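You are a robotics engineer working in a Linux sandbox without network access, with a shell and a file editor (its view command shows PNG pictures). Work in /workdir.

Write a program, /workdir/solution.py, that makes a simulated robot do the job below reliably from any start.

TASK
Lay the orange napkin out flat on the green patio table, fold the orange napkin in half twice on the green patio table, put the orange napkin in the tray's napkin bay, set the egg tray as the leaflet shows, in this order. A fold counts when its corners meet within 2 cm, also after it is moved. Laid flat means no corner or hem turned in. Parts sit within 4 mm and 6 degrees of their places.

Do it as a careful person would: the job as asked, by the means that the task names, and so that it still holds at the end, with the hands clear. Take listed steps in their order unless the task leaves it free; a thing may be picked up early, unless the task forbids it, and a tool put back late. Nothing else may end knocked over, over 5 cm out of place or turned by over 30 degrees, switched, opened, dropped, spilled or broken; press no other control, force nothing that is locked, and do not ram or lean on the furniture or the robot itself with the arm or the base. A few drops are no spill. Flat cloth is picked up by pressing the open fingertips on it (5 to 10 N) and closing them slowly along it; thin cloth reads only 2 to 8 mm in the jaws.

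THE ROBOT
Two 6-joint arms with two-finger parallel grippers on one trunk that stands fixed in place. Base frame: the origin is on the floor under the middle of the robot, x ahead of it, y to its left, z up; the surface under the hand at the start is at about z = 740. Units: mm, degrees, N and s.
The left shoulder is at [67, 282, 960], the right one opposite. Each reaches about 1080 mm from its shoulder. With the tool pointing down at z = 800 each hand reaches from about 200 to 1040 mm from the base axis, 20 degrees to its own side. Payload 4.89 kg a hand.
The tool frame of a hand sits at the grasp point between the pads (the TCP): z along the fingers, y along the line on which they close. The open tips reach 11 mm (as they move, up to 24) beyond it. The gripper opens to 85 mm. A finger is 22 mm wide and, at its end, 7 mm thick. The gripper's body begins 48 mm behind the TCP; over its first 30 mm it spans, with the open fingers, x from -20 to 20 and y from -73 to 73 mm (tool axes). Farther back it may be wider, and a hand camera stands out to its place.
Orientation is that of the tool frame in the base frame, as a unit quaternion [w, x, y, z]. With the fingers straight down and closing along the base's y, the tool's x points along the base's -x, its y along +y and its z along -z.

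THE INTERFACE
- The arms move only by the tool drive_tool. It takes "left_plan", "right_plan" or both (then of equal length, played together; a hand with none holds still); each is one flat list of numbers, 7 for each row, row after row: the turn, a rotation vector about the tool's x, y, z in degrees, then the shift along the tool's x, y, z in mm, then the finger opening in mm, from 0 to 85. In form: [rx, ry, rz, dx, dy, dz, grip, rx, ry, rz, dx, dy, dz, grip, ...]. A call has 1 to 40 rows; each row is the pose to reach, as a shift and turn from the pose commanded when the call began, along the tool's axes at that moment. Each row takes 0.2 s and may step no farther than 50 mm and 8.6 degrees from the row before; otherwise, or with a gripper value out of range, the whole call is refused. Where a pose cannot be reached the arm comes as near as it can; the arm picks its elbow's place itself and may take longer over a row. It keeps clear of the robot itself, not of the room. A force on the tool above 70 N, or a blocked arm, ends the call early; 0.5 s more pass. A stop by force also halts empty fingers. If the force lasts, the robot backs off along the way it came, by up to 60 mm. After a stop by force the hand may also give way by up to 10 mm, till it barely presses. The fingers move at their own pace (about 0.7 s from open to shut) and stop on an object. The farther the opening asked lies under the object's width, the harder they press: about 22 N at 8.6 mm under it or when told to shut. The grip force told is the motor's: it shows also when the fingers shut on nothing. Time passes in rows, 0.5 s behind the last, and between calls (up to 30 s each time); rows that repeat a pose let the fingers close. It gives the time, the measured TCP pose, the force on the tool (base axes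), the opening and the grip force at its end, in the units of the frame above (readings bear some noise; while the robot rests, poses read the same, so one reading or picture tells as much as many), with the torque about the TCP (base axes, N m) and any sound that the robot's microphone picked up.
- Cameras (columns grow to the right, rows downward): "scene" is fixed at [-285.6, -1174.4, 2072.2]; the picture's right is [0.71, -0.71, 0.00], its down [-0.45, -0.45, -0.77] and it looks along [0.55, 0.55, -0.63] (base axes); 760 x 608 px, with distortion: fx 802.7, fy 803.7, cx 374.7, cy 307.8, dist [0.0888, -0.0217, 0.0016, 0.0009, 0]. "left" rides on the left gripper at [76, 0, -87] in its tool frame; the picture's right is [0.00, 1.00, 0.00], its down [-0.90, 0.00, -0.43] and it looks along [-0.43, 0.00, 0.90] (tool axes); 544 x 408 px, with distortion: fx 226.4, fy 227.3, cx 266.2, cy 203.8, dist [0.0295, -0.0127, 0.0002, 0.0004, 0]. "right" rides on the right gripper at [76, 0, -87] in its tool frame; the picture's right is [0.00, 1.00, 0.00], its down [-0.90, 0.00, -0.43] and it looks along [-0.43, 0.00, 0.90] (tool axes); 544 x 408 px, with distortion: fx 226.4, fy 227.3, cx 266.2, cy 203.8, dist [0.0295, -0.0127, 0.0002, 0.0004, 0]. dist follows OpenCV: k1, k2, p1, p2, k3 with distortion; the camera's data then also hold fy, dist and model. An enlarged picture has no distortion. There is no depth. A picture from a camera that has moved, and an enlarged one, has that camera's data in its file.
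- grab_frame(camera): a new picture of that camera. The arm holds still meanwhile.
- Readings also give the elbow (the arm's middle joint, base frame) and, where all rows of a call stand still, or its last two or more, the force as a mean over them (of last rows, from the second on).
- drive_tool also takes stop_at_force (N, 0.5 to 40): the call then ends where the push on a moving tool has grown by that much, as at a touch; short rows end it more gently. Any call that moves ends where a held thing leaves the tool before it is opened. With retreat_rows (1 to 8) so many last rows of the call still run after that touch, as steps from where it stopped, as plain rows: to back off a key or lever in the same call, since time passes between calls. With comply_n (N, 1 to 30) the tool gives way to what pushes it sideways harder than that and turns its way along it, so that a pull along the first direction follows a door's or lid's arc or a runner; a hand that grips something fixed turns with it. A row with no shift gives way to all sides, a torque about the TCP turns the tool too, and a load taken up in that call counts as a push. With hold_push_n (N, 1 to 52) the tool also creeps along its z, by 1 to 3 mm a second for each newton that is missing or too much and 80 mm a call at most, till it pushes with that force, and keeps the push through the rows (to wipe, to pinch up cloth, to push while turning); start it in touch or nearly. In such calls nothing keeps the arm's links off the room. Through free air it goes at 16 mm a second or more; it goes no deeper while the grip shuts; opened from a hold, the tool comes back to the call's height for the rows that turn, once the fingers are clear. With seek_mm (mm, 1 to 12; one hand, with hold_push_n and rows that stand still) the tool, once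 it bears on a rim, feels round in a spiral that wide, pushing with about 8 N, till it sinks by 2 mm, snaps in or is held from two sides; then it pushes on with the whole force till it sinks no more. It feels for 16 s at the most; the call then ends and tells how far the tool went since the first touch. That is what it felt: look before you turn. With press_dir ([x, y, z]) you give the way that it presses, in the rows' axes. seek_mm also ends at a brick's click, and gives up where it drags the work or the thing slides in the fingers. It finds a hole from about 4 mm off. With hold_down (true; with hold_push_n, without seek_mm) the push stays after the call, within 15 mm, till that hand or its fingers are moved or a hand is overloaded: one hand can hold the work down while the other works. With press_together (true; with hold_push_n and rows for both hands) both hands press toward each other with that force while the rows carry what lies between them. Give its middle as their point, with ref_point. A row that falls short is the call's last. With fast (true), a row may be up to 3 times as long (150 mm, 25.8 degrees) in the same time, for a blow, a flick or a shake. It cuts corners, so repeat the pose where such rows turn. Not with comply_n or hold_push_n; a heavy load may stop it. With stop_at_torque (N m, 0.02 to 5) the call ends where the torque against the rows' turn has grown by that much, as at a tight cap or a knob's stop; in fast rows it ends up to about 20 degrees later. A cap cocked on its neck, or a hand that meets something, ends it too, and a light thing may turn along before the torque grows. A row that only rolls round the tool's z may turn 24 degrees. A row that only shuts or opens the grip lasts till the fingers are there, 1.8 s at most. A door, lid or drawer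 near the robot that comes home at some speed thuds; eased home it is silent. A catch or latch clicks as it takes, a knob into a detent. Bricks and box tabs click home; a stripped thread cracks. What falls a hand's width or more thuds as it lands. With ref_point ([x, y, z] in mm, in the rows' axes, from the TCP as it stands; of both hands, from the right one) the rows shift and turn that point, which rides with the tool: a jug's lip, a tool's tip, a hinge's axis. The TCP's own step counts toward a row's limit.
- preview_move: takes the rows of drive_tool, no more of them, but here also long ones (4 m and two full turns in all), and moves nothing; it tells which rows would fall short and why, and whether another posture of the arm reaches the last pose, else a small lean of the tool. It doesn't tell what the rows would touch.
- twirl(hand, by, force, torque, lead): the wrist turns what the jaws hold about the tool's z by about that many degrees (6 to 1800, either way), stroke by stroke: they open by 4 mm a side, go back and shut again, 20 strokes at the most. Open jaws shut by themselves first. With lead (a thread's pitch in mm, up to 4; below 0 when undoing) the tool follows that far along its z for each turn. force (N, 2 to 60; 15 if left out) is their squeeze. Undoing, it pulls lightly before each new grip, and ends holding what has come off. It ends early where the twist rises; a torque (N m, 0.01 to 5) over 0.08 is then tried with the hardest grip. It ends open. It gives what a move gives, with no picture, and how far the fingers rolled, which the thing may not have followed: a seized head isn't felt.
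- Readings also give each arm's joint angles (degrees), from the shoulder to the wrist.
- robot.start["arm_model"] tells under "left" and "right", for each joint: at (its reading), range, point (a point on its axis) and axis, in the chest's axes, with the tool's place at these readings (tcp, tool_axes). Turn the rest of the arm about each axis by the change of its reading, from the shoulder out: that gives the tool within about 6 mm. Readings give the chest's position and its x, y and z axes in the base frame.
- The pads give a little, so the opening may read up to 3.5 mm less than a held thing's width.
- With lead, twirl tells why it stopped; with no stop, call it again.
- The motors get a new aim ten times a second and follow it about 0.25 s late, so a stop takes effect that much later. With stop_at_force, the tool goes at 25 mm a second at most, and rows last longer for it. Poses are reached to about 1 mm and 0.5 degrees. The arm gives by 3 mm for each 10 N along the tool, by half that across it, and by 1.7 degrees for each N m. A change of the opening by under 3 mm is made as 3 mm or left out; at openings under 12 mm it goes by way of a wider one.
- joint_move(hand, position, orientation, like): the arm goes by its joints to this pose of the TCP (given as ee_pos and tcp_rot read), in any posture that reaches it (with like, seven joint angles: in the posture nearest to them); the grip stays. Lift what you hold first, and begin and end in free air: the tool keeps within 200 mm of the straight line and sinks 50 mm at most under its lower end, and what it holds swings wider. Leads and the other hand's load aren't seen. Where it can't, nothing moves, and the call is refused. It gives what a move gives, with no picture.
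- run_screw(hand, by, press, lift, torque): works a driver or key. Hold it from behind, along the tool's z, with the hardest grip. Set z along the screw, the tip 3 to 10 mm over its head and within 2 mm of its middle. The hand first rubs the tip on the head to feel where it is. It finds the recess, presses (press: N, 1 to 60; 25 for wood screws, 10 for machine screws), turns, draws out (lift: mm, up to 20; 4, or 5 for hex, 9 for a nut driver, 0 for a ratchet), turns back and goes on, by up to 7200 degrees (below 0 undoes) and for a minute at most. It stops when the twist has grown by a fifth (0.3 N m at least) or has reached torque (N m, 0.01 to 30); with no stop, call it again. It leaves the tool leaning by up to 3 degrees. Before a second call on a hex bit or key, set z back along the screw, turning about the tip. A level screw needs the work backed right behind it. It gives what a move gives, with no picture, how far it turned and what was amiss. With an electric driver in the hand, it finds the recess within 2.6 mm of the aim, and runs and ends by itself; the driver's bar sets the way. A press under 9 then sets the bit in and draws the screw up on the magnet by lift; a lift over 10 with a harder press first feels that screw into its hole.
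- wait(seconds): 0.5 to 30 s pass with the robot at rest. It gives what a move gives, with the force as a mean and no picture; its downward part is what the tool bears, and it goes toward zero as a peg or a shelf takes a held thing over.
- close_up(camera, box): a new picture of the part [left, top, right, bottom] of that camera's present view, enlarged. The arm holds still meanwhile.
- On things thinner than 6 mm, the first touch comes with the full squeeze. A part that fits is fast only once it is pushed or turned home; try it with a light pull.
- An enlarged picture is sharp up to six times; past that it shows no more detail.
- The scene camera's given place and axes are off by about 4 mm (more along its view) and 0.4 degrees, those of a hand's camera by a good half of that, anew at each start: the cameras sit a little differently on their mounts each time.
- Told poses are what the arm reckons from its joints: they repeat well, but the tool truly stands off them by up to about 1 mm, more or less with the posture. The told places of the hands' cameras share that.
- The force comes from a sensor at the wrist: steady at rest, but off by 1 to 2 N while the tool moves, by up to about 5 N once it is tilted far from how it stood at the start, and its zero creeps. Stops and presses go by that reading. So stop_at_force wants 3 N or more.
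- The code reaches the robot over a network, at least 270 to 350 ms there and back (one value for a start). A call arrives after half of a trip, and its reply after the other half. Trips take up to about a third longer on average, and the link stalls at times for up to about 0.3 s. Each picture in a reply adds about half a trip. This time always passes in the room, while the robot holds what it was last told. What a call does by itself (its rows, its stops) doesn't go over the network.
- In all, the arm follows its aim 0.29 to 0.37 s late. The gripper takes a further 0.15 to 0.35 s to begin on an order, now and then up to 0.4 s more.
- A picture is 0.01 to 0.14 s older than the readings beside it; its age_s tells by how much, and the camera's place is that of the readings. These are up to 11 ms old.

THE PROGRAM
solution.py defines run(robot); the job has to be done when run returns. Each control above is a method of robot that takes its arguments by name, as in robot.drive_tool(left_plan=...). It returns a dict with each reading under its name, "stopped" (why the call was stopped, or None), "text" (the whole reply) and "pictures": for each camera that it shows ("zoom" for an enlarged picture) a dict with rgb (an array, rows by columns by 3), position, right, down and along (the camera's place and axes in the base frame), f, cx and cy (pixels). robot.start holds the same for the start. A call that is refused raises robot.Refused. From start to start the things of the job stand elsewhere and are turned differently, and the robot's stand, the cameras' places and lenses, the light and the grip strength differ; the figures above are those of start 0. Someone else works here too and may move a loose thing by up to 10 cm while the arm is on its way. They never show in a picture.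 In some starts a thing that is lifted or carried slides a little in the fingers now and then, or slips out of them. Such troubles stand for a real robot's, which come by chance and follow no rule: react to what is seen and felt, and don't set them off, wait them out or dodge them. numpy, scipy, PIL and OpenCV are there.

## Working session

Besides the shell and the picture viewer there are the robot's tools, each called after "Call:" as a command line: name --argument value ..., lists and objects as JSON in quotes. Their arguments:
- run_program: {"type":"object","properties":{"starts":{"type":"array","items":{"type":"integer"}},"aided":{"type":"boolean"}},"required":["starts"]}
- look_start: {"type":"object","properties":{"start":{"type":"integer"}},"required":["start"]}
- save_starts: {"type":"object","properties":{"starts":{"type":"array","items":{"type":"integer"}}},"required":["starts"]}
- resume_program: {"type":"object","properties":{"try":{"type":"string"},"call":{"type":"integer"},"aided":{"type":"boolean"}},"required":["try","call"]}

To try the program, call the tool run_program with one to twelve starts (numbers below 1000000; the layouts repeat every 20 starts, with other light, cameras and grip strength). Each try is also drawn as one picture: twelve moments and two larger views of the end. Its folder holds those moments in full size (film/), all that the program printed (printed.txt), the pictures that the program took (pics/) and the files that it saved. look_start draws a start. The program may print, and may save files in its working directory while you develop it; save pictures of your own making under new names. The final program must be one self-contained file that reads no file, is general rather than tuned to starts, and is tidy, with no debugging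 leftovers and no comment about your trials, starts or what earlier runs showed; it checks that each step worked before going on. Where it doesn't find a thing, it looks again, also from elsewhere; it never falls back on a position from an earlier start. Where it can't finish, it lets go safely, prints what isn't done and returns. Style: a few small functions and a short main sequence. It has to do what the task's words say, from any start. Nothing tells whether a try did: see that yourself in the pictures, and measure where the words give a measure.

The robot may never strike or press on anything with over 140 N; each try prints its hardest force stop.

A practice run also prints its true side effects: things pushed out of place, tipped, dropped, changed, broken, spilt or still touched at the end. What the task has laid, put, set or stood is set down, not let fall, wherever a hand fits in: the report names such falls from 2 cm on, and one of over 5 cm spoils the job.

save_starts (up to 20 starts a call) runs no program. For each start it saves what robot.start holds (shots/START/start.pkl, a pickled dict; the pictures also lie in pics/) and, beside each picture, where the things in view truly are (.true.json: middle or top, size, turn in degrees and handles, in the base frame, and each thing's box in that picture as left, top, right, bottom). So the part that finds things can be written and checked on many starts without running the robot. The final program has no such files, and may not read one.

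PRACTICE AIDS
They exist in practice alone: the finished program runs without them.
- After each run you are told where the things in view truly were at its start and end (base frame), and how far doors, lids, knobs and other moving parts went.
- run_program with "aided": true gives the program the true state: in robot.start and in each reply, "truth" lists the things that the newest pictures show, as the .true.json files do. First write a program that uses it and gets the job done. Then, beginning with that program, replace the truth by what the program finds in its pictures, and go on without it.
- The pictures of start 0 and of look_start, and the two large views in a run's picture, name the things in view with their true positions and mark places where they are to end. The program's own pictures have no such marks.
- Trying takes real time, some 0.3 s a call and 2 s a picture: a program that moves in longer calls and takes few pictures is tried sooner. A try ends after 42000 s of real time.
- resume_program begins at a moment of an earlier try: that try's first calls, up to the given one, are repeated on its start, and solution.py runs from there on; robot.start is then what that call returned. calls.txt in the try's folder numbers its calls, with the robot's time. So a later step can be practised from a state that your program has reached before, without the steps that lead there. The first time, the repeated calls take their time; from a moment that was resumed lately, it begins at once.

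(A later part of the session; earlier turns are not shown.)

Call:
run_program --starts '[136,141,143,121,133,132,137,139,111,105,126,142]' --aided true

```text
start 136: the program ran to its end; ended at 849 s after 297 calls; force stops 0; side effects: none; picture: runs/050_start136/film.png
truly, at the start (base frame, mm): orange napkin middle [597.0, 110.0, 758.0], its own corners [[560.0, 148.0, 741.0], [507.0, 48.0, 741.0], [670.0, 57.0, 746.0], [714.0, 188.0, 741.0]], 31% lying open; green patio table top [730.0, 70.0, 740.0], turned -90.0 degrees; tray's napkin bay top [649.0, 408.0, 746.0], turned -90.0 degrees; egg cup middle [634.0, -77.0, 762.0], turned -1.0 degrees; boiled egg middle [643.0, -198.0, 768.0], turned -36.0 degrees; egg cup middle [617.0, -427.0, 762.0], turned -66.0 degrees; boiled egg middle [760.0, -286.0, 768.0], turned 59.0 degrees; salt pot middle [769.0, -25.0, 767.0], turned -33.0 degrees; pepper pot middle [567.0, -213.0, 767.0], turned -30.0 degrees; honey pot middle [720.0, -388.0, 762.0], turned -10.0 degrees; honey pot lid middle [574.0, -296.0, 756.0], turned 158.0 degrees; egg tray middle [588.0, 408.0, 753.0], turned -90.0 degrees; leaflet middle [940.0, -196.0, 873.0], turned -85.0 degrees
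truly, at the end (base frame, mm): orange napkin middle [646.0, 408.0, 749.0], its own corners [[574.0, 335.0, 752.0], [574.0, 334.0, 752.0], [571.0, 333.0, 747.0], [571.0, 339.0, 751.0]], 26% lying open; green patio table top [730.0, 70.0, 740.0], turned -90.0 degrees; tray's napkin bay top [649.0, 408.0, 746.0], turned -90.0 degrees; egg cup middle [518.0, -362.0, 762.0], turned -5.0 degrees; boiled egg middle [491.0, -264.0, 768.0], turned -36.0 degrees; egg cup middle [617.0, -427.0, 762.0], turned -66.0 degrees; boiled egg middle [760.0, -286.0, 768.0], turned 59.0 degrees; salt pot middle [799.0, -431.0, 767.0], turned -33.0 degrees; pepper pot middle [567.0, -213.0, 767.0], turned -30.0 degrees; honey pot middle [720.0, -388.0, 762.0], turned -10.0 degrees; honey pot lid middle [574.0, -296.0, 756.0], turned 158.0 degrees; egg tray middle [588.0, 408.0, 753.0], turned -90.0 degrees; divider board middle [535.0, -663.0, 776.0], turned -90.0 degrees; cane plate middle [448.0, -710.0, 757.0], turned -90.0 degrees; grooved shelf board middle [585.0, -710.0, 776.0], turned -90.0 degrees; divider board middle [535.0, -757.0, 776.0], turned -90.0 degrees
napkin done 296

start 141: the program ran to its end; ended at 1106 s after 380 calls; force stops 0; side effects: none; picture: runs/050_start141/film.png
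truly, at the start (base frame, mm): orange napkin middle [694.0, -81.0, 756.0], its own corners [[658.0, -47.0, 741.0], [610.0, -134.0, 742.0], [801.0, -83.0, 741.0], [722.0, 0.0, 741.0]], 28% lying open; green patio table top [730.0, -80.0, 740.0], turned -90.0 degrees; tray's napkin bay top [649.0, 258.0, 746.0], turned -90.0 degrees; egg cup middle [533.0, -228.0, 762.0], turned 173.0 degrees; boiled egg middle [456.0, -435.0, 768.0], turned -179.0 degrees; egg cup middle [738.0, -547.0, 762.0], turned -38.0 degrees; boiled egg middle [784.0, -363.0, 768.0], turned -27.0 degrees; salt pot middle [664.0, -261.0, 767.0], turned -60.0 degrees; pepper pot middle [445.0, -353.0, 767.0], turned 97.0 degrees; honey pot middle [779.0, -161.0, 762.0], turned -106.0 degrees; honey pot lid middle [589.0, -435.0, 756.0], turned 102.0 degrees; egg tray middle [588.0, 258.0, 753.0], turned -90.0 degrees; leaflet middle [944.0, -339.0, 873.0], turned -94.0 degrees
truly, at the end (base frame, mm): orange napkin middle [645.0, 250.0, 749.0], its own corners [[566.0, 186.0, 759.0], [572.0, 178.0, 751.0], [577.0, 176.0, 752.0], [571.0, 180.0, 751.0]], 26% lying open; green patio table top [730.0, -80.0, 740.0], turned -90.0 degrees; tray's napkin bay top [649.0, 258.0, 746.0], turned -90.0 degrees; egg cup middle [438.0, -529.0, 762.0], turned -173.0 degrees; boiled egg middle [456.0, -435.0, 768.0], turned -179.0 degrees; egg cup middle [738.0, -547.0, 762.0], turned -38.0 degrees; boiled egg middle [648.0, -515.0, 768.0], turned -12.0 degrees; salt pot middle [578.0, -572.0, 767.0], turned -15.0 degrees; pepper pot middle [521.0, -501.0, 767.0], turned 142.0 degrees; honey pot middle [802.0, -599.0, 762.0], turned -47.0 degrees; honey pot lid middle [589.0, -435.0, 756.0], turned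 102.0 degrees; egg tray middle [588.0, 258.0, 753.0], turned -90.0 degrees
napkin done 379

start 143: the program ran to its end; ended at 719 s after 255 calls; force stops 0; side effects: none; picture: runs/050_start143/film.png
truly, at the start (base frame, mm): orange napkin middle [667.0, 27.0, 759.0], its own corners [[622.0, 51.0, 741.0], [599.0, -39.0, 741.0], [761.0, 25.0, 741.0], [708.0, 131.0, 741.0]], 25% lying open; green patio table top [780.0, 20.0, 740.0], turned -90.0 degrees; tray's napkin bay top [699.0, 358.0, 746.0], turned -90.0 degrees; egg cup middle [776.0, -159.0, 762.0], turned -156.0 degrees; boiled egg middle [587.0, -211.0, 768.0], turned -97.0 degrees; egg cup middle [736.0, -422.0, 762.0], turned -5.0 degrees; boiled egg middle [479.0, -39.0, 768.0], turned 51.0 degrees; salt pot middle [631.0, -318.0, 767.0], turned -140.0 degrees; pepper pot middle [666.0, -482.0, 767.0], turned 159.0 degrees; honey pot middle [549.0, -402.0, 762.0], turned -49.0 degrees; honey pot lid middle [701.0, -177.0, 756.0], turned 167.0 degrees; egg tray middle [638.0, 358.0, 753.0], turned -90.0 degrees; leaflet middle [964.0, -219.0, 873.0], turned -92.0 degrees; divider board middle [585.0, -713.0, 776.0], turned -90.0 degrees
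truly, at the end (base frame, mm): orange napkin middle [693.0, 354.0, 749.0], its own corners [[623.0, 280.0, 747.0], [609.0, 291.0, 750.0], [618.0, 279.0, 749.0], [622.0, 279.0, 747.0]], 26% lying open; green patio table top [780.0, 20.0, 740.0], turned -90.0 degrees; tray's napkin bay top [699.0, 358.0, 746.0], turned -90.0 degrees; egg cup middle [808.0, -472.0, 762.0], turned 145.0 degrees; boiled egg middle [542.0, -290.0, 768.0], turned -98.0 degrees; egg cup middle [736.0, -422.0, 762.0], turned -5.0 degrees; boiled egg middle [486.0, -471.0, 768.0], turned 51.0 degrees; salt pot middle [631.0, -318.0, 767.0], turned -140.0 degrees; pepper pot middle [666.0, -482.0, 767.0], turned 159.0 degrees; honey pot middle [549.0, -402.0, 762.0], turned -49.0 degrees; honey pot lid middle [640.0, -402.0, 756.0], turned 167.0 degrees; egg tray middle [638.0, 358.0, 753.0], turned -90.0 degrees; divider board middle [585.0, -713.0, 776.0], turned -90.0 degrees; cane plate middle [498.0, -760.0, 757.0], turned -90.0 degrees; grooved shelf board middle [635.0, -760.0, 776.0], turned -90.0 degrees
napkin done 254

start 121: the program ran to its end; ended at 640 s after 216 calls; force stops 0; side effects: none; picture: runs/050_start121/film.png
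truly, at the start (base frame, mm): orange napkin middle [694.0, -81.0, 756.0], its own corners [[658.0, -47.0, 741.0], [610.0, -135.0, 742.0], [801.0, -84.0, 741.0], [722.0, 0.0, 741.0]], 28% lying open; green patio table top [730.0, -80.0, 740.0], turned -90.0 degrees; tray's napkin bay top [649.0, 258.0, 746.0], turned -90.0 degrees; egg cup middle [533.0, -228.0, 762.0], turned 173.0 degrees; boiled egg middle [456.0, -435.0, 768.0], turned -179.0 degrees; egg cup middle [737.0, -547.0, 762.0], turned -38.0 degrees; boiled egg middle [784.0, -363.0, 768.0], turned -27.0 degrees; salt pot middle [664.0, -261.0, 767.0], turned -60.0 degrees; pepper pot middle [445.0, -353.0, 767.0], turned 97.0 degrees; honey pot middle [779.0, -162.0, 762.0], turned -106.0 degrees; honey pot lid middle [588.0, -435.0, 756.0], turned 102.0 degrees; leaflet middle [944.0, -339.0, 873.0], turned -94.0 degrees; egg tray middle [588.0, 258.0, 753.0], turned -90.0 degrees
truly, at the end (base frame, mm): orange napkin middle [642.0, 259.0, 748.0], its own corners [[567.0, 185.0, 747.0], [562.0, 192.0, 758.0], [568.0, 182.0, 748.0], [568.0, 184.0, 747.0]], 26% lying open; green patio table top [730.0, -80.0, 740.0], turned -90.0 degrees; tray's napkin bay top [649.0, 258.0, 746.0], turned -90.0 degrees; egg cup middle [438.0, -533.0, 762.0], turned -173.0 degrees; boiled egg middle [456.0, -435.0, 768.0], turned -179.0 degrees; egg cup middle [737.0, -547.0, 762.0], turned -38.0 degrees; boiled egg middle [788.0, -392.0, 768.0], turned -27.0 degrees; salt pot middle [647.0, -518.0, 767.0], turned 0.0 degrees; pepper pot middle [521.0, -504.0, 767.0], turned 37.0 degrees; honey pot middle [802.0, -602.0, 762.0], turned -46.0 degrees; honey pot lid middle [588.0, -435.0, 756.0], turned 102.0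 degrees; egg tray middle [588.0, 258.0, 753.0], turned -90.0 degrees; divider board middle [535.0, -813.0, 776.0], turned -90.0 degrees
napkin done 215

start 133: the program ran to its end; ended at 918 s after 319 calls; force stops 0; side effects: none; picture: runs/050_start133/film.png
truly, at the start (base frame, mm): orange napkin middle [619.0, -37.0, 760.0], its own corners [[587.0, 0.0, 741.0], [530.0, -61.0, 741.0], [699.0, -73.0, 751.0], [718.0, 34.0, 751.0]], 23% lying open; green patio table top [730.0, -80.0, 740.0], turned -90.0 degrees; tray's napkin bay top [649.0, 258.0, 746.0], turned -90.0 degrees; egg cup middle [728.0, -580.0, 762.0], turned -74.0 degrees; boiled egg middle [793.0, -312.0, 768.0], turned -133.0 degrees; egg cup middle [782.0, -493.0, 762.0], turned 68.0 degrees; boiled egg middle [644.0, -397.0, 768.0], turned 132.0 degrees; salt pot middle [688.0, -221.0, 767.0], turned 74.0 degrees; pepper pot middle [509.0, -591.0, 767.0], turned 98.0 degrees; honey pot middle [551.0, -443.0, 762.0], turned -13.0 degrees; honey pot lid middle [643.0, -483.0, 756.0], turned 18.0 degrees; egg tray middle [588.0, 258.0, 753.0], turned -90.0 degrees; leaflet middle [945.0, -349.0, 873.0], turned -90.0 degrees
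truly, at the end (base frame, mm): orange napkin middle [648.0, 259.0, 749.0], its own corners [[581.0, 183.0, 747.0], [578.0, 186.0, 747.0], [575.0, 182.0, 747.0], [569.0, 189.0, 758.0]], 27% lying open; green patio table top [730.0, -80.0, 740.0], turned -90.0 degrees; tray's napkin bay top [649.0, 258.0, 746.0], turned -90.0 degrees; egg cup middle [728.0, -580.0, 762.0], turned -74.0 degrees; boiled egg middle [630.0, -567.0, 768.0], turned -104.0 degrees; egg cup middle [782.0, -493.0, 762.0], turned 68.0 degrees; boiled egg middle [644.0, -397.0, 768.0], turned 132.0 degrees; salt pot middle [476.0, -385.0, 767.0], turned 104.0 degrees; pepper pot middle [509.0, -591.0, 767.0], turned 98.0 degrees; honey pot middle [551.0, -443.0, 762.0], turned -13.0 degrees; honey pot lid middle [643.0, -483.0, 756.0], turned 18.0 degrees; egg tray middle [588.0, 258.0, 753.0], turned -90.0 degrees
napkin done 318

start 132: the program ran to its end; ended at 476 s after 161 calls; force stops 0; side effects: none; picture: runs/050_start132/film.png
truly, at the start (base frame, mm): orange napkin middle [708.0, 123.0, 759.0], its own corners [[668.0, 151.0, 741.0], [614.0, 88.0, 747.0], [788.0, 81.0, 743.0], [813.0, 217.0, 741.0]], 28% lying open; green patio table top [830.0, 70.0, 740.0], turned -90.0 degrees; tray's napkin bay top [749.0, 408.0, 746.0], turned -90.0 degrees; egg cup middle [883.0, -248.0, 762.0], turned -86.0 degrees; boiled egg middle [693.0, -463.0, 768.0], turned -44.0 degrees; egg cup middle [876.0, -95.0, 762.0], turned 163.0 degrees; boiled egg middle [759.0, -76.0, 768.0], turned -84.0 degrees; salt pot middle [610.0, -71.0, 767.0], turned 27.0 degrees; pepper pot middle [656.0, -297.0, 767.0], turned -106.0 degrees; honey pot middle [582.0, -277.0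, 762.0], turned -54.0 degrees; honey pot lid middle [834.0, -365.0, 756.0], turned -165.0 degrees; egg tray middle [688.0, 408.0, 753.0], turned -90.0 degrees
truly, at the end (base frame, mm): orange napkin middle [744.0, 402.0, 749.0], its own corners [[669.0, 328.0, 749.0], [673.0, 323.0, 752.0], [675.0, 327.0, 751.0], [674.0, 328.0, 750.0]], 27% lying open; green patio table top [830.0, 70.0, 740.0], turned -90.0 degrees; tray's napkin bay top [749.0, 408.0, 746.0], turned -90.0 degrees; egg cup middle [883.0, -248.0, 762.0], turned -86.0 degrees; boiled egg middle [693.0, -463.0, 768.0], turned -44.0 degrees; egg cup middle [731.0, -350.0, 762.0], turned 163.0 degrees; boiled egg middle [606.0, -365.0, 768.0], turned -8.0 degrees; salt pot middle [536.0, -420.0, 767.0], turned 27.0 degrees; pepper pot middle [656.0, -297.0, 767.0], turned -106.0 degrees; honey pot middle [582.0, -277.0, 762.0], turned -54.0 degrees; honey pot lid middle [834.0, -365.0, 756.0], turned -165.0 degrees; divider board middle [635.0, -663.0, 776.0], turned -90.0 degrees; egg tray middle [688.0, 408.0, 753.0], turned -90.0 degrees; cane plate middle [548.0, -710.0, 757.0], turned -90.0 degrees; grooved shelf board middle [685.0, -710.0, 776.0], turned -90.0 degrees; divider board middle [635.0, -757.0, 776.0], turned -90.0 degrees
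napkin done 160

start 137: the program ran to its end; ended at 513 s after 178 calls; force stops 0; side effects: none; picture: runs/050_start137/film.png
truly, at the start (base frame, mm): orange napkin middle [636.0, 153.0, 759.0], its own corners [[610.0, 189.0, 741.0], [553.0, 126.0, 741.0], [717.0, 112.0, 741.0], [755.0, 203.0, 741.0]], 25% lying open; green patio table top [780.0, 120.0, 740.0], turned -90.0 degrees; tray's napkin bay top [699.0, 458.0, 746.0], turned -90.0 degrees; egg cup middle [626.0, -105.0, 762.0], turned -50.0 degrees; boiled egg middle [821.0, -56.0, 768.0], turned -176.0 degrees; egg cup middle [648.0, -284.0, 762.0], turned 166.0 degrees; boiled egg middle [663.0, -30.0, 768.0], turned -175.0 degrees; salt pot middle [571.0, -293.0, 767.0], turned 39.0 degrees; pepper pot middle [831.0, -165.0, 767.0], turned 12.0 degrees; honey pot middle [518.0, -84.0, 762.0], turned 71.0 degrees; honey pot lid middle [612.0, -194.0, 756.0], turned -117.0 degrees; egg tray middle [638.0, 458.0, 753.0], turned -90.0 degrees; leaflet middle [994.0, -210.0, 873.0], turned -96.0 degrees; divider board middle [585.0, -613.0, 776.0], turned -90.0 degrees
truly, at the end (base frame, mm): orange napkin middle [693.0, 453.0, 748.0], its own corners [[618.0, 381.0, 747.0], [618.0, 378.0, 747.0], [620.0, 376.0, 749.0], [621.0, 378.0, 754.0]], 26% lying open; green patio table top [780.0, 120.0, 740.0], turned -90.0 degrees; tray's napkin bay top [699.0, 458.0, 746.0], turned -90.0 degrees; egg cup middle [528.0, -187.0, 762.0], turned -80.0 degrees; boiled egg middle [823.0, -313.0, 768.0], turned -177.0 degrees; egg cup middle [648.0, -284.0, 762.0], turned 166.0 degrees; boiled egg middle [724.0, -327.0, 768.0], turned -160.0 degrees; salt pot middle [571.0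, -293.0, 767.0], turned 39.0 degrees; honey pot middle [486.0, -272.0, 762.0], turned 71.0 degrees; honey pot lid middle [612.0, -194.0, 756.0], turned -117.0 degrees; divider board middle [585.0, -613.0, 776.0], turned -90.0 degrees; egg tray middle [638.0, 458.0, 753.0], turned -90.0 degrees; cane plate middle [498.0, -660.0, 757.0], turned -90.0 degrees; grooved shelf board middle [635.0, -660.0, 776.0], turned -90.0 degrees; divider board middle [585.0, -707.0, 776.0], turned -90.0 degrees; plain shelf board middle [685.0, -660.0, 776.0], turned -90.0 degrees
napkin done 177

start 139: the program ran to its end; ended at 511 s after 179 calls; force stops 0; side effects: none; picture: runs/050_start139/film.png
truly, at the start (base frame, mm): orange napkin middle [598.0, 4.0, 758.0], its own corners [[576.0, 34.0, 741.0], [526.0, -36.0, 741.0], [689.0, -49.0, 741.0], [653.0, 80.0, 749.0]], 20% lying open; green patio table top [730.0, -30.0, 740.0], turned -90.0 degrees; tray's napkin bay top [649.0, 308.0, 746.0], turned -90.0 degrees; egg cup middle [470.0, -184.0, 762.0], turned -168.0 degrees; boiled egg middle [697.0, -178.0, 768.0], turned 21.0 degrees; egg cup middle [601.0, -314.0, 762.0], turned 21.0 degrees; boiled egg middle [754.0, -525.0, 768.0], turned 169.0 degrees; salt pot middle [524.0, -315.0, 767.0], turned 41.0 degrees; pepper pot middle [605.0, -225.0, 767.0], turned 113.0 degrees; honey pot middle [784.0, -333.0, 762.0], turned -180.0 degrees; honey pot lid middle [450.0, -368.0, 756.0], turned 95.0 degrees; egg tray middle [588.0, 308.0, 753.0], turned -90.0 degrees; leaflet middle [941.0, -218.0, 873.0], turned -96.0 degrees
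truly, at the end (base frame, mm): orange napkin middle [649.0, 303.0, 749.0], its own corners [[578.0, 232.0, 754.0], [573.0, 227.0, 752.0], [576.0, 223.0, 748.0], [576.0, 231.0, 748.0]], 26% lying open; green patio table top [730.0, -30.0, 740.0], turned -90.0 degrees; tray's napkin bay top [649.0, 308.0, 746.0], turned -90.0 degrees; egg cup middle [510.0, -435.0, 762.0], turned -168.0 degrees; boiled egg middle [677.0, -476.0, 768.0], turned 36.0 degrees; egg cup middle [601.0, -314.0, 762.0], turned 21.0 degrees; boiled egg middle [754.0, -525.0, 768.0], turned 169.0 degrees; salt pot middle [524.0, -315.0, 767.0], turned 41.0 degrees; pepper pot middle [607.0, -407.0, 767.0], turned 53.0 degrees; honey pot middle [784.0, -333.0, 762.0], turned -180.0 degrees; honey pot lid middle [450.0, -368.0, 756.0], turned 95.0 degrees; egg tray middle [588.0, 308.0, 753.0], turned -90.0 degrees; divider board middle [535.0, -763.0, 776.0], turned -90.0 degrees
napkin done 178

start 111: the program ran to its end; ended at 408 s after 141 calls; force stops 0; side effects: none; picture: runs/050_start111/film.png
truly, at the start (base frame, mm): orange napkin middle [614.0, 145.0, 758.0], its own corners [[578.0, 171.0, 741.0], [535.0, 85.0, 741.0], [713.0, 121.0, 741.0], [654.0, 255.0, 743.0]], 22% lying open; green patio table top [680.0, 70.0, 740.0], turned -90.0 degrees; tray's napkin bay top [599.0, 408.0, 746.0], turned -90.0 degrees; egg cup middle [400.0, -439.0, 762.0], turned -160.0 degrees; boiled egg middle [626.0, -81.0, 768.0], turned -18.0 degrees; egg cup middle [552.0, -403.0, 762.0], turned 151.0 degrees; boiled egg middle [596.0, -262.0, 768.0], turned -19.0 degrees; salt pot middle [396.0, -318.0, 767.0], turned 178.0 degrees; pepper pot middle [645.0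, -345.0, 767.0], turned -6.0 degrees; honey pot middle [434.0, -221.0, 762.0], turned 94.0 degrees; honey pot lid middle [723.0, -441.0, 756.0], turned -70.0 degrees; leaflet middle [874.0, -112.0, 873.0], turned -86.0 degrees; egg tray middle [538.0, 408.0, 753.0], turned -90.0 degrees
truly, at the end (base frame, mm): orange napkin middle [599.0, 407.0, 749.0], its own corners [[526.0, 335.0, 751.0], [522.0, 339.0, 750.0], [521.0, 338.0, 750.0], [525.0, 335.0, 750.0]], 26% lying open; green patio table top [680.0, 70.0, 740.0], turned -90.0 degrees; tray's napkin bay top [599.0, 408.0, 746.0], turned -90.0 degrees; egg cup middle [400.0, -439.0, 762.0], turned -160.0 degrees; boiled egg middle [508.0, -277.0, 768.0], turned 12.0 degrees; egg cup middle [552.0, -403.0, 762.0], turned 151.0 degrees; boiled egg middle [596.0, -262.0, 768.0], turned -19.0 degrees; salt pot middle [396.0, -318.0, 767.0], turned 178.0 degrees; pepper pot middle [645.0, -345.0, 767.0], turned -6.0 degrees; honey pot middle [434.0, -221.0, 762.0], turned 94.0 degrees; honey pot lid middle [723.0, -441.0, 756.0], turned -70.0 degrees; egg tray middle [538.0, 408.0, 753.0], turned -90.0 degrees; divider board middle [485.0, -663.0, 776.0], turned -90.0 degrees; grooved shelf board middle [535.0, -710.0, 776.0], turned -90.0 degrees; cane plate middle [398.0, -710.0, 757.0], turned -90.0 degrees; plain shelf board middle [585.0, -710.0, 776.0], turned -90.0 degrees
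napkin done 140

start 105: the program ran to its end; ended at 501 s after 173 calls; force stops 0; side effects: none; picture: runs/050_start105/film.png
truly, at the start (base frame, mm): orange napkin middle [646.0, 4.0, 759.0], its own corners [[610.0, 32.0, 741.0], [562.0, -34.0, 741.0], [743.0, -58.0, 741.0], [708.0, 102.0, 741.0]], 26% lying open; green patio table top [780.0, 20.0, 740.0], turned -90.0 degrees; tray's napkin bay top [699.0, 358.0, 746.0], turned -90.0 degrees; egg cup middle [493.0, -505.0, 762.0], turned -146.0 degrees; boiled egg middle [604.0, -144.0, 768.0], turned -85.0 degrees; egg cup middle [577.0, -498.0, 762.0], turned 35.0 degrees; boiled egg middle [710.0, -453.0, 768.0], turned -175.0 degrees; salt pot middle [497.0, -66.0, 767.0], turned -170.0 degrees; pepper pot middle [824.0, -149.0, 767.0], turned -141.0 degrees; honey pot middle [628.0, -399.0, 762.0], turned 0.0 degrees; honey pot lid middle [620.0, -276.0, 756.0], turned -163.0 degrees; egg tray middle [638.0, 358.0, 753.0], turned -90.0 degrees; leaflet middle [978.0, -328.0, 873.0], turned -93.0 degrees
truly, at the end (base frame, mm): orange napkin middle [699.0, 356.0, 749.0], its own corners [[619.0, 290.0, 747.0], [623.0, 285.0, 747.0], [624.0, 283.0, 748.0], [618.0, 290.0, 750.0]], 26% lying open; green patio table top [780.0, 20.0, 740.0], turned -90.0 degrees; tray's napkin bay top [699.0, 358.0, 746.0], turned -90.0 degrees; egg cup middle [493.0, -505.0, 762.0], turned -146.0 degrees; boiled egg middle [531.0, -286.0, 768.0], turned -85.0 degrees; egg cup middle [577.0, -498.0, 762.0], turned 35.0 degrees; boiled egg middle [710.0, -453.0, 768.0], turned -175.0 degrees; salt pot middle [503.0, -371.0, 767.0], turned -151.0 degrees; pepper pot middle [811.0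, -412.0, 767.0], turned -151.0 degrees; honey pot middle [628.0, -399.0, 762.0], turned 0.0 degrees; honey pot lid middle [620.0, -276.0, 756.0], turned -163.0 degrees; egg tray middle [638.0, 358.0, 753.0], turned -90.0 degrees; divider board middle [585.0, -713.0, 776.0], turned -90.0 degrees; cane plate middle [498.0, -760.0, 757.0], turned -90.0 degrees; grooved shelf board middle [635.0, -760.0, 776.0], turned -90.0 degrees
napkin done 172

start 126: the program ran to its end; ended at 2015 s after 676 calls; force stops 0; side effects: none; picture: runs/050_start126/film.png
truly, at the start (base frame, mm): orange napkin middle [834.0, -13.0, 760.0], its own corners [[801.0, 9.0, 741.0], [784.0, -100.0, 741.0], [921.0, -27.0, 741.0], [938.0, 55.0, 741.0]], 25% lying open; green patio table top [880.0, -80.0, 740.0], turned -90.0 degrees; tray's napkin bay top [799.0, 258.0, 746.0], turned -90.0 degrees; egg cup middle [704.0, -330.0, 762.0], turned -99.0 degrees; boiled egg middle [809.0, -227.0, 768.0], turned -131.0 degrees; egg cup middle [605.0, -270.0, 762.0], turned 107.0 degrees; boiled egg middle [853.0, -513.0, 768.0], turned -166.0 degrees; salt pot middle [579.0, -550.0, 767.0], turned 155.0 degrees; pepper pot middle [923.0, -189.0, 767.0], turned 147.0 degrees; honey pot middle [768.0, -527.0, 762.0], turned 144.0 degrees; honey pot lid middle [701.0, -237.0, 756.0], turned 3.0 degrees; egg tray middle [738.0, 258.0, 753.0], turned -90.0 degrees
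truly, at the end (base frame, mm): orange napkin middle [745.0, -57.0, 743.0], its own corners [[822.0, -214.0, 752.0], [816.0, -210.0, 748.0], [815.0, 101.0, 741.0], [827.0, 92.0, 742.0]], 51% lying open; green patio table top [880.0, -80.0, 740.0], turned -90.0 degrees; tray's napkin bay top [799.0, 258.0, 746.0], turned -90.0 degrees; egg cup middle [710.0, -392.0, 762.0], turned -69.0 degrees; boiled egg middle [918.0, -574.0, 768.0], turned -116.0 degrees; egg cup middle [610.0, -392.0, 762.0], turned 107.0 degrees; boiled egg middle [853.0, -513.0, 768.0], turned -166.0 degrees; salt pot middle [579.0, -550.0, 767.0], turned 155.0 degrees; pepper pot middle [835.0, -603.0, 767.0], turned 156.0 degrees; honey pot middle [768.0, -527.0, 762.0], turned 144.0 degrees; honey pot lid middle [681.0, -476.0, 756.0], turned 19.0 degrees
dev time limit

start 142: the program ran to its end; ended at 854 s after 288 calls; force stops 0; side effects: none; picture: runs/050_start142/film.png
truly, at the start (base frame, mm): orange napkin middle [588.0, 135.0, 758.0], its own corners [[568.0, 170.0, 741.0], [500.0, 118.0, 741.0], [657.0, 55.0, 741.0], [707.0, 146.0, 752.0]], 24% lying open; green patio table top [680.0, 120.0, 740.0], turned -90.0 degrees; tray's napkin bay top [599.0, 458.0, 746.0], turned -90.0 degrees; egg cup middle [692.0, -62.0, 762.0], turned 0.0 degrees; boiled egg middle [460.0, -30.0, 768.0], turned -3.0 degrees; egg cup middle [523.0, -249.0, 762.0], turned -174.0 degrees; boiled egg middle [536.0, -40.0, 768.0], turned -69.0 degrees; salt pot middle [367.0, -216.0, 767.0], turned -104.0 degrees; pepper pot middle [507.0, -184.0, 767.0], turned -33.0 degrees; honey pot middle [609.0, -350.0, 762.0], turned -89.0 degrees; honey pot lid middle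 [378.0, 26.0, 756.0], turned -165.0 degrees; egg tray middle [538.0, 458.0, 753.0], turned -90.0 degrees; leaflet middle [886.0, -191.0, 873.0], turned -94.0 degrees
truly, at the end (base frame, mm): orange napkin middle [593.0, 456.0, 750.0], its own corners [[512.0, 384.0, 747.0], [522.0, 388.0, 758.0], [524.0, 381.0, 756.0], [523.0, 378.0, 748.0]], 26% lying open; green patio table top [680.0, 120.0, 740.0], turned -90.0 degrees; tray's napkin bay top [599.0, 458.0, 746.0], turned -90.0 degrees; egg cup middle [695.0, -315.0, 762.0], turned -76.0 degrees; boiled egg middle [484.0, -343.0, 768.0], turned -3.0 degrees; egg cup middle [523.0, -249.0, 762.0], turned -174.0 degrees; boiled egg middle [429.0, -273.0, 768.0], turned -69.0 degrees; salt pot middle [367.0, -216.0, 767.0], turned -104.0 degrees; pepper pot middle [507.0, -184.0, 767.0], turned -33.0 degrees; honey pot middle [609.0, -350.0, 762.0], turned -89.0 degrees; honey pot lid middle [388.0, -357.0, 756.0], turned -165.0 degrees; divider board middle [485.0, -613.0, 776.0], turned -90.0 degrees; egg tray middle [538.0, 458.0, 753.0], turned -90.0 degrees; grooved shelf board middle [535.0, -660.0, 776.0], turned -90.0 degrees; cane plate middle [398.0, -660.0, 757.0], turned -90.0 degrees; divider board middle [485.0, -707.0, 776.0], turned -90.0 degrees
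napkin done 287
```

```bash
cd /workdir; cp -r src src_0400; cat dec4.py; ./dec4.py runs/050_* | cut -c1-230
```

```text
#!/usr/bin/env python
"""dec4.py [-a] RUNDIRS: the neat checks beside the true corner gaps"""
import sys,re,json,numpy as np,itertools
flat='-a' in sys.argv
for d in [a for a in sys.argv[1:] if a!='-a']:
    L=open(d+'/log.txt').read().split('\n'); print('==',d.split('/')[-1],*[l.strip() for l in L if l.startswith(('   front','UNFIN'))],L[-2].split()[0],*re.findall(r'r=\d+',L[-2]))
    c=None; extra=[]
    for l in L:
        m=re.search(r'\[\[-?\d+, -?\d+, \d+\].*?\]\]',l)
        if l.startswith('#'):
            n=l.split()[0]
            if m: c=np.array(json.loads(m.group(0)))
            if 'STOP' in l and 'touch' not in l.split('STOP')[1]: extra.append(f"{n}{l.split()[1]}:{l.split('STOP')[1][1:60]}")
            if l.split()[1]=='take_overhang' and re.search(r' w[0-9]\.',l): extra.append('w'+','.join(re.findall(r' w([\d.]+)',l)))
        if l.startswith('   fold'): extra.append('b'+l.split()[-1])
        if l.startswith('   sheet'): sh=re.sub(r'area|gap|turn.*|,','',l[9:])
        if l.startswith('   neat'):
            k=int(l.split()[1]); D=np.linalg.norm(c[:,None]-c[None],axis=2)
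            if k==0:
                if not flat: last=n; continue
                t='z'+str(c[:,2]-740)
            elif k==1:
                p=min((((0,1),(2,3)),((0,3),(1,2)),((0,2),(1,3))),key=lambda p:max(D[a] for a in p)); p=sorted(p,key=lambda a:c[a[0],1])
                t=f"flat{last} "+' '.join(f"{D[a]:.0f}{np.abs(c[a[0]]-c[a[1]])}" for a in p)
            else: t=f"**{D.max():.0f}{np.ptp(c,axis=0)}"
            print(' ',n,k,t,'|',sh,re.sub(r',| sc.*','',l[10:]),*extra); extra=[]
    if extra: print('   ',*extra)
== 050_start105 front 423.75 419.8 #173 r=1355
  #137 1 flat#119 8[6 3 4] 7[6 4 0] | [160 324]  0.495  12 blunt [4 3 3 8]  dent 4 short [[2 0] [4 2]] b15 b16 w1.8,1.8
  #155 2 **11[9 7 2] | [160 161]  0.248  7 blunt [2 2 7 3]  dent 3 short [[3 4]] b16 b17 w2.1,2.1
  #172 3 **9[6 7 3] | [156 157]  0.235  9 blunt [3 2 7 3]  dent 6 short [[-2 5]] w3.8
== 050_start111 front 318.5 320.2 #141 r=1112
  #105 1 flat#87 8[3 7 1] 5[0 4 3] | [161 322]  0.51  6 blunt [2 2 5 6]  dent 4 short [[4 1] [4 4]] b16 b17 w1.6,1.6
  #123 2 **4[3 4 2] | [160 164]  0.256  6 blunt [4 2 4 1]  dent 3 short [[2 -2]] b19 b16 w2.0,2.0
  #140 3 **6[5 4 1] | [163 158]  0.249  7 blunt [6 4 3 4]  dent 5 short [[-4 2]] w3.2
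== 050_start121 front 374.0 370.0 #216 r=1472
  #180 1 flat#162 14[ 4  2 13] 4[3 3 1] | [160 324]  0.506  5 blunt [4 3 2 4]  dent 3 short [[0 0] [2 5]] b16 b15 w1.6,1.6
  #198 2 **11[ 7  3 10] | [162 161]  0.253  6 blunt [4 2 4 3]  dent 3 short [[3 2]] b20 b18 w2.0,2.4
  #215 3 **15[ 6 10 11] | [159 159]  0.242  6 blunt [3 3 4 3]  dent 5 short [[-3 5]] w3.2
== 050_start126 front 519.1493754119499 519.4 UNFINISHED dev time limit #676 r=4509
  #194 1 flat#174 7[1 7 1] 27[23  4 13] | [165 323]  0.507  16 blunt [2 3 2 16]  dent 7 short [[-2 2] [-10 7]] #101pinch:stopped in row 7 (right hand): the held thing left the tool b14 b14 w8.0,1.8 w7.3 w2.1
  #330 1 flat#312 10[3 9 2] 19[11 13  9] | [161 324]  0.509  11 blunt [4 5 3 10]  dent 4 short [[6 4] [4 3]] #269lay_across:stopped in row 3 (right hand): the held thing left the tool b15 b17 w1.8,1.8
  #348 2 **17[12 17  2] | [162 165]  0.257  8 blunt [7 4 4 7]  dent 4 short [[18 -3]] b12 b12 w2.1,2.1
  #477 1 flat#459 9[5 7 2] 16[14  5  7] | [162 325]  0.509  10 blunt [3 3 3 8]  dent 5 short [[5 3] [4 3]] b15 b15 w1.8,1.8
  #503 2 **18[17 15  5] | [163 164]  0.256  9 blunt [5 8 5 4]  dent 4 short [[20 -3]] b10 b10 b17 b15 w2.1,2.4
  #571 1 flat#553 7[6 0 3] 27[23 12  7] | [162 324]  0.505  9 blunt [2 4 7 2]  dent 4 short [[6 -5] [3 3]] b15 b16 w1.8,1.8
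  #597 2 **27[15 23  8] | [165 166]  0.261  9 blunt [6 5 5 3]  dent 4 short [[4 2]] b14 b16 b19 b22 w2.4,2.1
  #614 3 **104[44 95  6] | [165 194]  0.259  42 blunt [8 42 2 23]  dent 17 short [[-5 6]] w2.8
    b14 b17 w1.8,1.8
== 050_start132 front 471.49626086512876 470.3 #161 r=1180
  #125 1 flat#107 5[5 0 1] 1[0 1 1] | [160 323]  0.506  6 blunt [4 3 2 2]  dent 5 short [[2 5] [1 -1]] b16 b16 w1.7,1.7
  #143 2 **7[7 6 2] | [165 163]  0.26  9 blunt [3 3 6 8]  dent 3 short [[9 2]] b12 b12 w1.9,1.9
  #160 3 **7[6 5 3] | [159 160]  0.239  10 blunt [7 5 2 3]  dent 10 short [[-5 3]] w3.1
== 050_start133 front 370.25 369.5 #319 r=2253
  #124 1 flat#106 15[ 3 15  0] 15[14  6  0] | [164 327]  0.514  16 blunt [2 2 13 4]  dent 5 short [[5 -2] [4 3]] b16 b17 w1.5,1.5
  #283 1 flat#265 9[4 3 8] 7[2 7 1] | [161 324]  0.505  7 blunt [4 2 3 4]  dent 5 short [[2 -6] [0 8]] b15 b16 w1.5,1.5
  #301 2 **17[ 8  7 13] | [165 166]  0.262  9 blunt [5 3 6 8]  dent 3 short [[2 4]] b19 b22 w2.0,2.0
  #318 3 **17[12  7 11] | [164 163]  0.254  9 blunt [6 5 7 4]  dent 7 short [[0 3]] w4.1
== 050_start136 front 370.25 369.8 #297 r=2173
  #148 1 flat#130 19[10 11 12] 6[4 4 2] | [159 322]  0.499  11 blunt [1 4 10 6]  dent 5 short [[-7 3] [0 2]] b15 b16 w1.6,2.0
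  #166 2 **24[ 5 21 12] | [160 163]  0.251  7 blunt [7 4 5 6]  dent 4 short [[-2 19]] b18 b18 w2.0,2.0
  #261 1 flat#243 7[4 5 3] 5[5 0 2] | [158 320]  0.489  6 blunt [3 2 5 5]  dent 5 short [[3 5] [5 -2]] b14 b16 w1.6,1.6
  #279 2 **7[6 4 6] | [158 161]  0.248  5 blunt [4 3 4 2]  dent 4 short [[7 -3]] b14 b13 w2.3,2.0
  #296 3 **7[3 6 5] | [155 156]  0.231  12 blunt [12 2 1 2]  dent 6 short [[-4 9]] w3.1
== 050_start137 front 421.99993896484375 420.1 #178 r=1275
  #142 1 flat#124 11[5 7 7] 3[3 0 0] | [162 323]  0.498  9 blunt [3 3 6 1]  dent 7 short [[-3 -1] [1 2]] b15 b15 w1.7,1.7
  #160 2 **12[ 1 11  4] | [160 165]  0.256  6 blunt [3 3 3 5]  dent 3 short [[-2 12]] b18 b17 w1.9,1.9
  #177 3 **8[3 5 7] | [161 155]  0.237  9 blunt [9 4 4 2]  dent 9 short [[6 -2]] w4.1
== 050_start139 front 374.75 369.7 #179 r=1281
  #135 1 flat#115 15[ 6  6 12] 8[2 8 1] | [161 324]  0.51  7 blunt [3 3 4 1]  dent 4 short [[-2 6] [-2 -2]] b14 b15 w1.6,9.9 w9.9 w1.6
  #161 2 **10[8 8 6] | [163 162]  0.258  7 blunt [7 3 3 2]  dent 2 short [[9 8]] b17 b14 b11 b10 w2.6,1.9
  #178 3 **11[5 9 6] | [162 164]  0.249  9 blunt [8 9 8 2]  dent 11 short [[4 9]] w3.2
== 050_start141 front 373.75 369.9 #380 r=2759
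  #344 1 flat#326 9[5 0 7] 9[7 5 1] | [158 319]  0.488  8 blunt [3 3 5 6]  dent 4 short [[-1 -1] [-1 -1]] #93lay_across:stopped in row 4 (right hand): the held thing left the tool #105lay_tail:stopped in row 3 (left hand): the hel
  #362 2 **14[ 7 10  6] | [160 164]  0.25  8 blunt [3 3 8 4]  dent 4 short [[10 1]] b12 b13 w2.9,2.0
  #379 3 **16[11 10  8] | [158 162]  0.239  12 blunt [11 7 2 2]  dent 11 short [[-4 10]] w3.2
== 050_start142 front 323.25 320.2 #288 r=2307
  #159 1 flat#139 32[30 11  5] 10[8 6 0] | [169 323]  0.515  12 blunt [3 2 12 3]  dent 9 short [[1 11] [3 -1]] b15 b15 w1.7,6.8 w7.5 w1.7
  #252 1 flat#234 4[1 3 3] 9[7 5 2] | [160 323]  0.493  13 blunt [3 3 3 9]  dent 4 short [[-2 0] [1 5]] b14 b17 w1.7,1.7
  #270 2 **17[10  8 14] | [163 167]  0.26  13 blunt [3 4 9 13]  dent 4 short [[7 13]] b18 b19 w2.0,2.0
  #287 3 **15[12 10 11] | [166 158]  0.249  9 blunt [8 5 6 2]  dent 10 short [[8 6]] w3.1
== 050_start143 front 421.4658176150248 419.9 #255 r=1671
  #219 1 flat#201 15[11  8  7] 3[1 3 1] | [160 323]  0.5  8 blunt [2 3 7 4]  dent 4 short [[3 -2] [-2 3]] b15 b16 w1.6,1.6
  #237 2 **15[11 12  4] | [162 168]  0.261  9 blunt [5 3 9 7]  dent 3 short [[6 3]] b18 b18 w1.9,1.9
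  #254 3 **18[14 12  3] | [161 160]  0.241  10 blunt [5 3 8 4]  dent 5 short [[-3 5]] w2.9
```

```bash
cd /workdir && python w10.py 050 | cut -c1-220; python w11.py 050
```

```text
050 05 #128 near(-11,  0) fz 1 est-true(  1,  5) b15 w1.8 pull  0/  1 land-est( -6, -1, 1) gap  7 | near(-14, -3) fz 9 est-true(  1, -6) b16 w1.8 pull  0/  1 land-est( -6,  3,10) gap  8
050 05 #146    SECOND b 16 17 w 2.1 2.1 near [(-15, 3), (-12, 2)] pull [-2. -2.] end-est far [[-5, -1, 1], [-1, 6, 1]] near [[4, 5, 2], [-2, 1, 3]] gap 11
050 11 #96  near(-17,  7) fz18 est-true(  7, 18) b16 w1.6 pull  0/  4 land-est( -3, -1,13) gap  5 | near(-18, -1) fz10 est-true( 10, -3) b17 w1.6 pull -3/ 10 land-est(  3, 11, 2) gap  8
050 11 #114    SECOND b 19 16 w 2.0 2.0 near [(-16, -4), (-11, 2)] pull [-1.  0.] end-est far [[-4, 1, 4], [-3, 1, 6]] near [[-4, -3, 6], [-6, -2, 5]] gap 4
050 21 #171 near(-10, 16) fz11 est-true(  3, -4) b16 w1.6 pull  0/  6 land-est(  0,  1, 3) gap  4 | near( -7,-11) fz 3 est-true( -1, -9) b15 w1.6 pull  0/  0 land-est( -3,  6,14) gap 14
050 21 #189    SECOND b 20 18 w 2.0 2.4 near [(-15, 11), (-12, -2)] pull [-1. -1.] end-est far [[-1, 4, 1], [0, 2, 1]] near [[3, 5, 4], [-4, 3, 11]] gap 11
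050 26 #183 near( -0,-12) fz13 est-true( 12, 22) b14 w2.1 pull-12/-14 land-est( -3,-13,17) gap 27 | near(-13, -4) fz 1 est-true( -3,  0) b14 w? pull  1/  1 land-est(  5,  0, 2) gap  7
050 26 #321 near( -7,-12) fz 6 est-true(  8,  3) b15 w1.8 pull -2/ -1 land-est(  2,-15,15) gap 19 | near(-14,-10) fz10 est-true(  7, -6) b17 w1.8 pull  0/  3 land-est( -1, -3, 9) gap 10
050 26 #339    SECOND b 12 12 w 2.1 2.1 near [(-15, 8), (-6, 6)] pull [0. 0.] end-est far [[-6, 2, 4], [2, 16, 5]] near [[6, -1, 6], [-6, 1, 6]] gap 17
050 26 #468 near(-16, -5) fz 1 est-true(  7,  5) b15 w1.8 pull -2/ -1 land-est(  6,-10, 8) gap 16 | near(-16, -4) fz13 est-true( 14, -4) b15 w1.8 pull  0/  8 land-est( -1, -3,12) gap  9
050 26 #494    SECOND b 17 15 w 2.1 2.4 near [(-17, 8), (-10, 7)] pull [0. 0.] end-est far [[-5, 0, 1], [0, 15, 1]] near [[5, 0, 3], [-12, 2, 6]] gap 18
050 26 #562 near(-13, -7) fz 1 est-true( 15,  8) b15 w1.8 pull -1/ -1 land-est(  7,  5, 8) gap 27 | near(-17,  5) fz 9 est-true(  9, -8) b16 w1.8 pull  0/  5 land-est(  2,  9, 7) gap  7
050 26 #588    SECOND b 19 22 w 2.4 2.1 near [(-16, 1), (-15, 4)] pull [0. 0.] end-est far [[-11, 25, 0], [2, 2, 6]] near [[-2, 8, 8], [4, 4, 6]] gap 27
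050 32 #116 near(-13, -3) fz12 est-true(  6,  3) b16 w1.7 pull  0/  3 land-est( -3, -2,10) gap  1 | near( -5,-11) fz 9 est-true(  1,  2) b16 w1.7 pull  0/  1 land-est( -5, -2,10) gap  5
050 32 #134    SECOND b 12 12 w 1.9 1.9 near [(-15, 9), (-15, 10)] pull [-1. -2.] end-est far [[-7, 1, 3], [-5, 3, 4]] near [[-4, -3, 4], [0, 2, 5]] gap 7
050 33 #115 near(-20, -2) fz 1 est-true(  7,  4) b16 w1.5 pull -2/ -1 land-est(  6,  3, 1) gap 15 | near(-20,  8) fz 6 est-true(  8, -5) b17 w1.5 pull -2/ -1 land-est( -6, 19, 1) gap 15
050 33 #274 near(-10, 14) fz10 est-true(  5, -1) b15 w1.5 pull  0/  3 land-est(  0, -6, 7) gap  7 | near( -8,-10) fz 1 est-true( -1, -8) b16 w1.5 pull  0/  1 land-est( -2,  4, 9) gap  9
050 33 #292    SECOND b 19 22 w 2.0 2.0 near [(-15, 4), (-8, -6)] pull [-1. -1.] end-est far [[0, 5, 2], [6, 6, 1]] near [[6, 1, 1], [-2, -1, 14]] gap 17
050 36 #139 near(-10,  9) fz11 est-true(  0, -3) b15 w1.6 pull -1/  4 land-est(  0,  0, 1) gap  6 | near( -5,-12) fz11 est-true(  2, -2) b16 w2.0 pull-11/ -5 land-est(  3,  6,13) gap 19
050 36 #157    SECOND b 18 18 w 2.0 2.0 near [(-20, -3), (-11, 13)] pull [-3. -2.] end-est far [[-5, 0, 2], [-1, 4, 1]] near [[-1, 21, 12], [-6, 6, 13]] gap 24
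050 36 #252 near(-14,  9) fz12 est-true(  8,  3) b14 w1.6 pull  0/ 11 land-est( -2, -3, 4) gap  5 | near(-14,  7) fz15 est-true(  9, -6) b16 w1.6 pull  0/  5 land-est( -8, -2, 8) gap  7
050 36 #270    SECOND b 14 13 w 2.3 2.0 near [(-16, 6), (-12, 10)] pull [-1. -1.] end-est far [[-4, -3, 1], [-4, 1, 5]] near [[-3, 1, 7], [-9, -1, 6]] gap 7
050 37 #133 near(-12, 12) fz11 est-true(  2, -1) b15 w1.7 pull  0/  4 land-est( -1,  0, 7) gap  3 | near( -7,-10) fz 3 est-true( -1, -5) b15 w1.7 pull -2/  0 land-est(  6, 11, 9) gap 11
050 37 #151    SECOND b 18 17 w 1.9 1.9 near [(-17, 0), (-11, 8)] pull [0. 0.] end-est far [[1, 1, 4], [1, -3, 4]] near [[1, 8, 8], [2, 4, 4]] gap 12
050 39 #124 near(-12,  6) fz11 est-true(  2,  2) b14 w1.6 pull -1/  3 land-est(  3,  1, 6) gap  8 | near( -6,-11) fz 6 est-true(  3, -1) b15 w? pull -9/ -7 land-est( -4,  1,17) gap 15
050 39 #152    SECOND b 11 10 w 2.6 1.9 near [(-17, -2), (-11, 15)] pull [0. 0.] end-est far [[-9, 5, 3], [-1, 5, 3]] near [[-7, 11, 9], [-6, 3, 7]] gap 10
050 41 #335 near( -7, -4) fz 9 est-true( -1,  7) b14 w1.6 pull  0/  1 land-est( -5, -1, 6) gap  9 | near( -8, -6) fz 8 est-true(  2, -4) b16 w1.6 pull  0/  1 land-est( -6,  5,14) gap  9
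050 41 #353    SECOND b 12 13 w 2.9 2.0 near [(-8, 12), (-7, 7)] pull [-1.  0.] end-est far [[-8, 4, 6], [-4, 10, 5]] near [[-5, 8, 5], [-11, 0, 11]] gap 14
050 42 #148 near(-13,-10) fz10 est-true(  7,  2) b15 w1.7 pull  0/  5 land-est(  6,  0, 1) gap 10 | near( -5,-13) fz12 est-true(  8, -7) b15 w? pull -7/ -4 land-est( 18, 10, 3) gap 32
050 42 #243 near(-11,  2) fz 1 est-true(  4,  0) b14 w1.7 pull  0/  4 land-est( -7,  5, 3) gap  9 | near(-12,  6) fz 3 est-true( -2, -9) b17 w1.7 pull  0/  0 land-est(  1,  4, 4) gap  4
050 42 #261    SECOND b 18 19 w 2.0 2.0 near [(-14, -3), (-9, -8)] pull [0. 0.] end-est far [[-2, -2, 1], [3, 6, 5]] near [[-1, 6, 12], [-7, 6, 15]] gap 17
050 43 #210 near(-12,  5) fz 1 est-true( -1, -2) b15 w1.6 pull  0/  0 land-est(  0, -1, 2) gap  3 | near( -6,-11) fz 4 est-true( -3,-10) b16 w1.6 pull  0/  0 land-est( -8,  2, 9) gap 15
050 43 #228    SECOND b 18 18 w 1.9 1.9 near [(-15, 0), (-8, 2)] pull [-3. -2.] end-est far [[-2, 6, 2], [0, 4, 1]] near [[1, 2, 4], [-10, -6, 5]] gap 15
050_start105 w 3.8 n 3 sp 11 12 13 9 before [[-24,10,-7],[-23,2,-3],[-26,-1,-3],[-24,6,-2]] grip [[-13,12,22],[-14,4,24],[-14,0,27],[-16,8,30]]
050_start111 w 3.2 n 3 sp 4 4 9 6 before [[-23,0,-3],[-24,3,-2],[-24,-1,-2],[-25,2,-1]] grip [[-12,0,22],[-14,4,26],[-13,-1,25],[-15,3,30]]
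050_start121 w 3.2 n 3 sp 11 18 11 15 before [[-26,3,-12],[-23,3,-9],[-27,0,-2],[-25,10,5]] grip [[-14,4,23],[-15,3,26],[-16,0,29],[-18,11,30]]
050_start126 w 2.8 n 3 sp 27 27 30 104 before [[2,-2,1],[-24,4,5],[-24,1,5],[-17,5,7]] grip [[-2,-2,-1],[-12,7,24],[-13,3,27],[-10,6,24]]
050_start132 w 3.1 n 3 sp 7 8 11 7 before [[-24,-2,0],[-29,0,1],[-24,-4,1],[-28,-8,1]] grip [[-12,-2,23],[-16,2,33],[-13,-4,25],[-15,-6,30]]
050_start133 w 4.1 n 3 sp 17 22 20 17 before [[-26,-7,-8],[-30,-3,-3],[-24,-2,-5],[-28,5,10]] grip [[-12,-7,21],[-16,-3,31],[-14,-1,24],[-18,7,34]]
050_start136 w 3.1 n 3 sp 7 11 8 7 before [[-29,3,-8],[-27,0,-2],[-24,6,1],[-28,0,1]] grip [[-15,2,27],[-15,0,28],[-17,7,32],[-16,0,30]]
050_start137 w 4.1 n 3 sp 12 14 26 8 before [[-32,2,-11],[-30,1,-10],[-29,-2,-5],[-27,-4,1]] grip [[-8,5,15],[-11,3,20],[-19,-4,35],[-19,-6,36]]
050_start139 w 3.2 n 3 sp 10 13 9 11 before [[-25,2,-4],[-30,-3,-7],[-29,0,-1],[-23,-2,4]] grip [[-12,2,23],[-16,-3,29],[-17,1,30],[-14,-1,28]]
050_start141 w 3.2 n 3 sp 14 15 17 16 before [[-22,-2,-1],[-22,-5,-1],[-23,3,0],[-24,8,7]] grip [[-15,-3,29],[-10,-5,23],[-11,3,24],[-15,9,32]]
050_start142 w 3.1 n 3 sp 17 23 12 15 before [[-28,8,-5],[-25,-1,6],[-22,1,14],[-18,7,16]] grip [[-15,12,28],[-15,0,28],[-13,1,28],[-13,5,28]]
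050_start143 w 2.9 n 3 sp 15 18 20 18 before [[-23,-3,-8],[-21,-2,-5],[-27,-1,-1],[-26,13,-1]] grip [[-11,-2,23],[-13,-1,26],[-15,1,30],[-17,15,32]]
```

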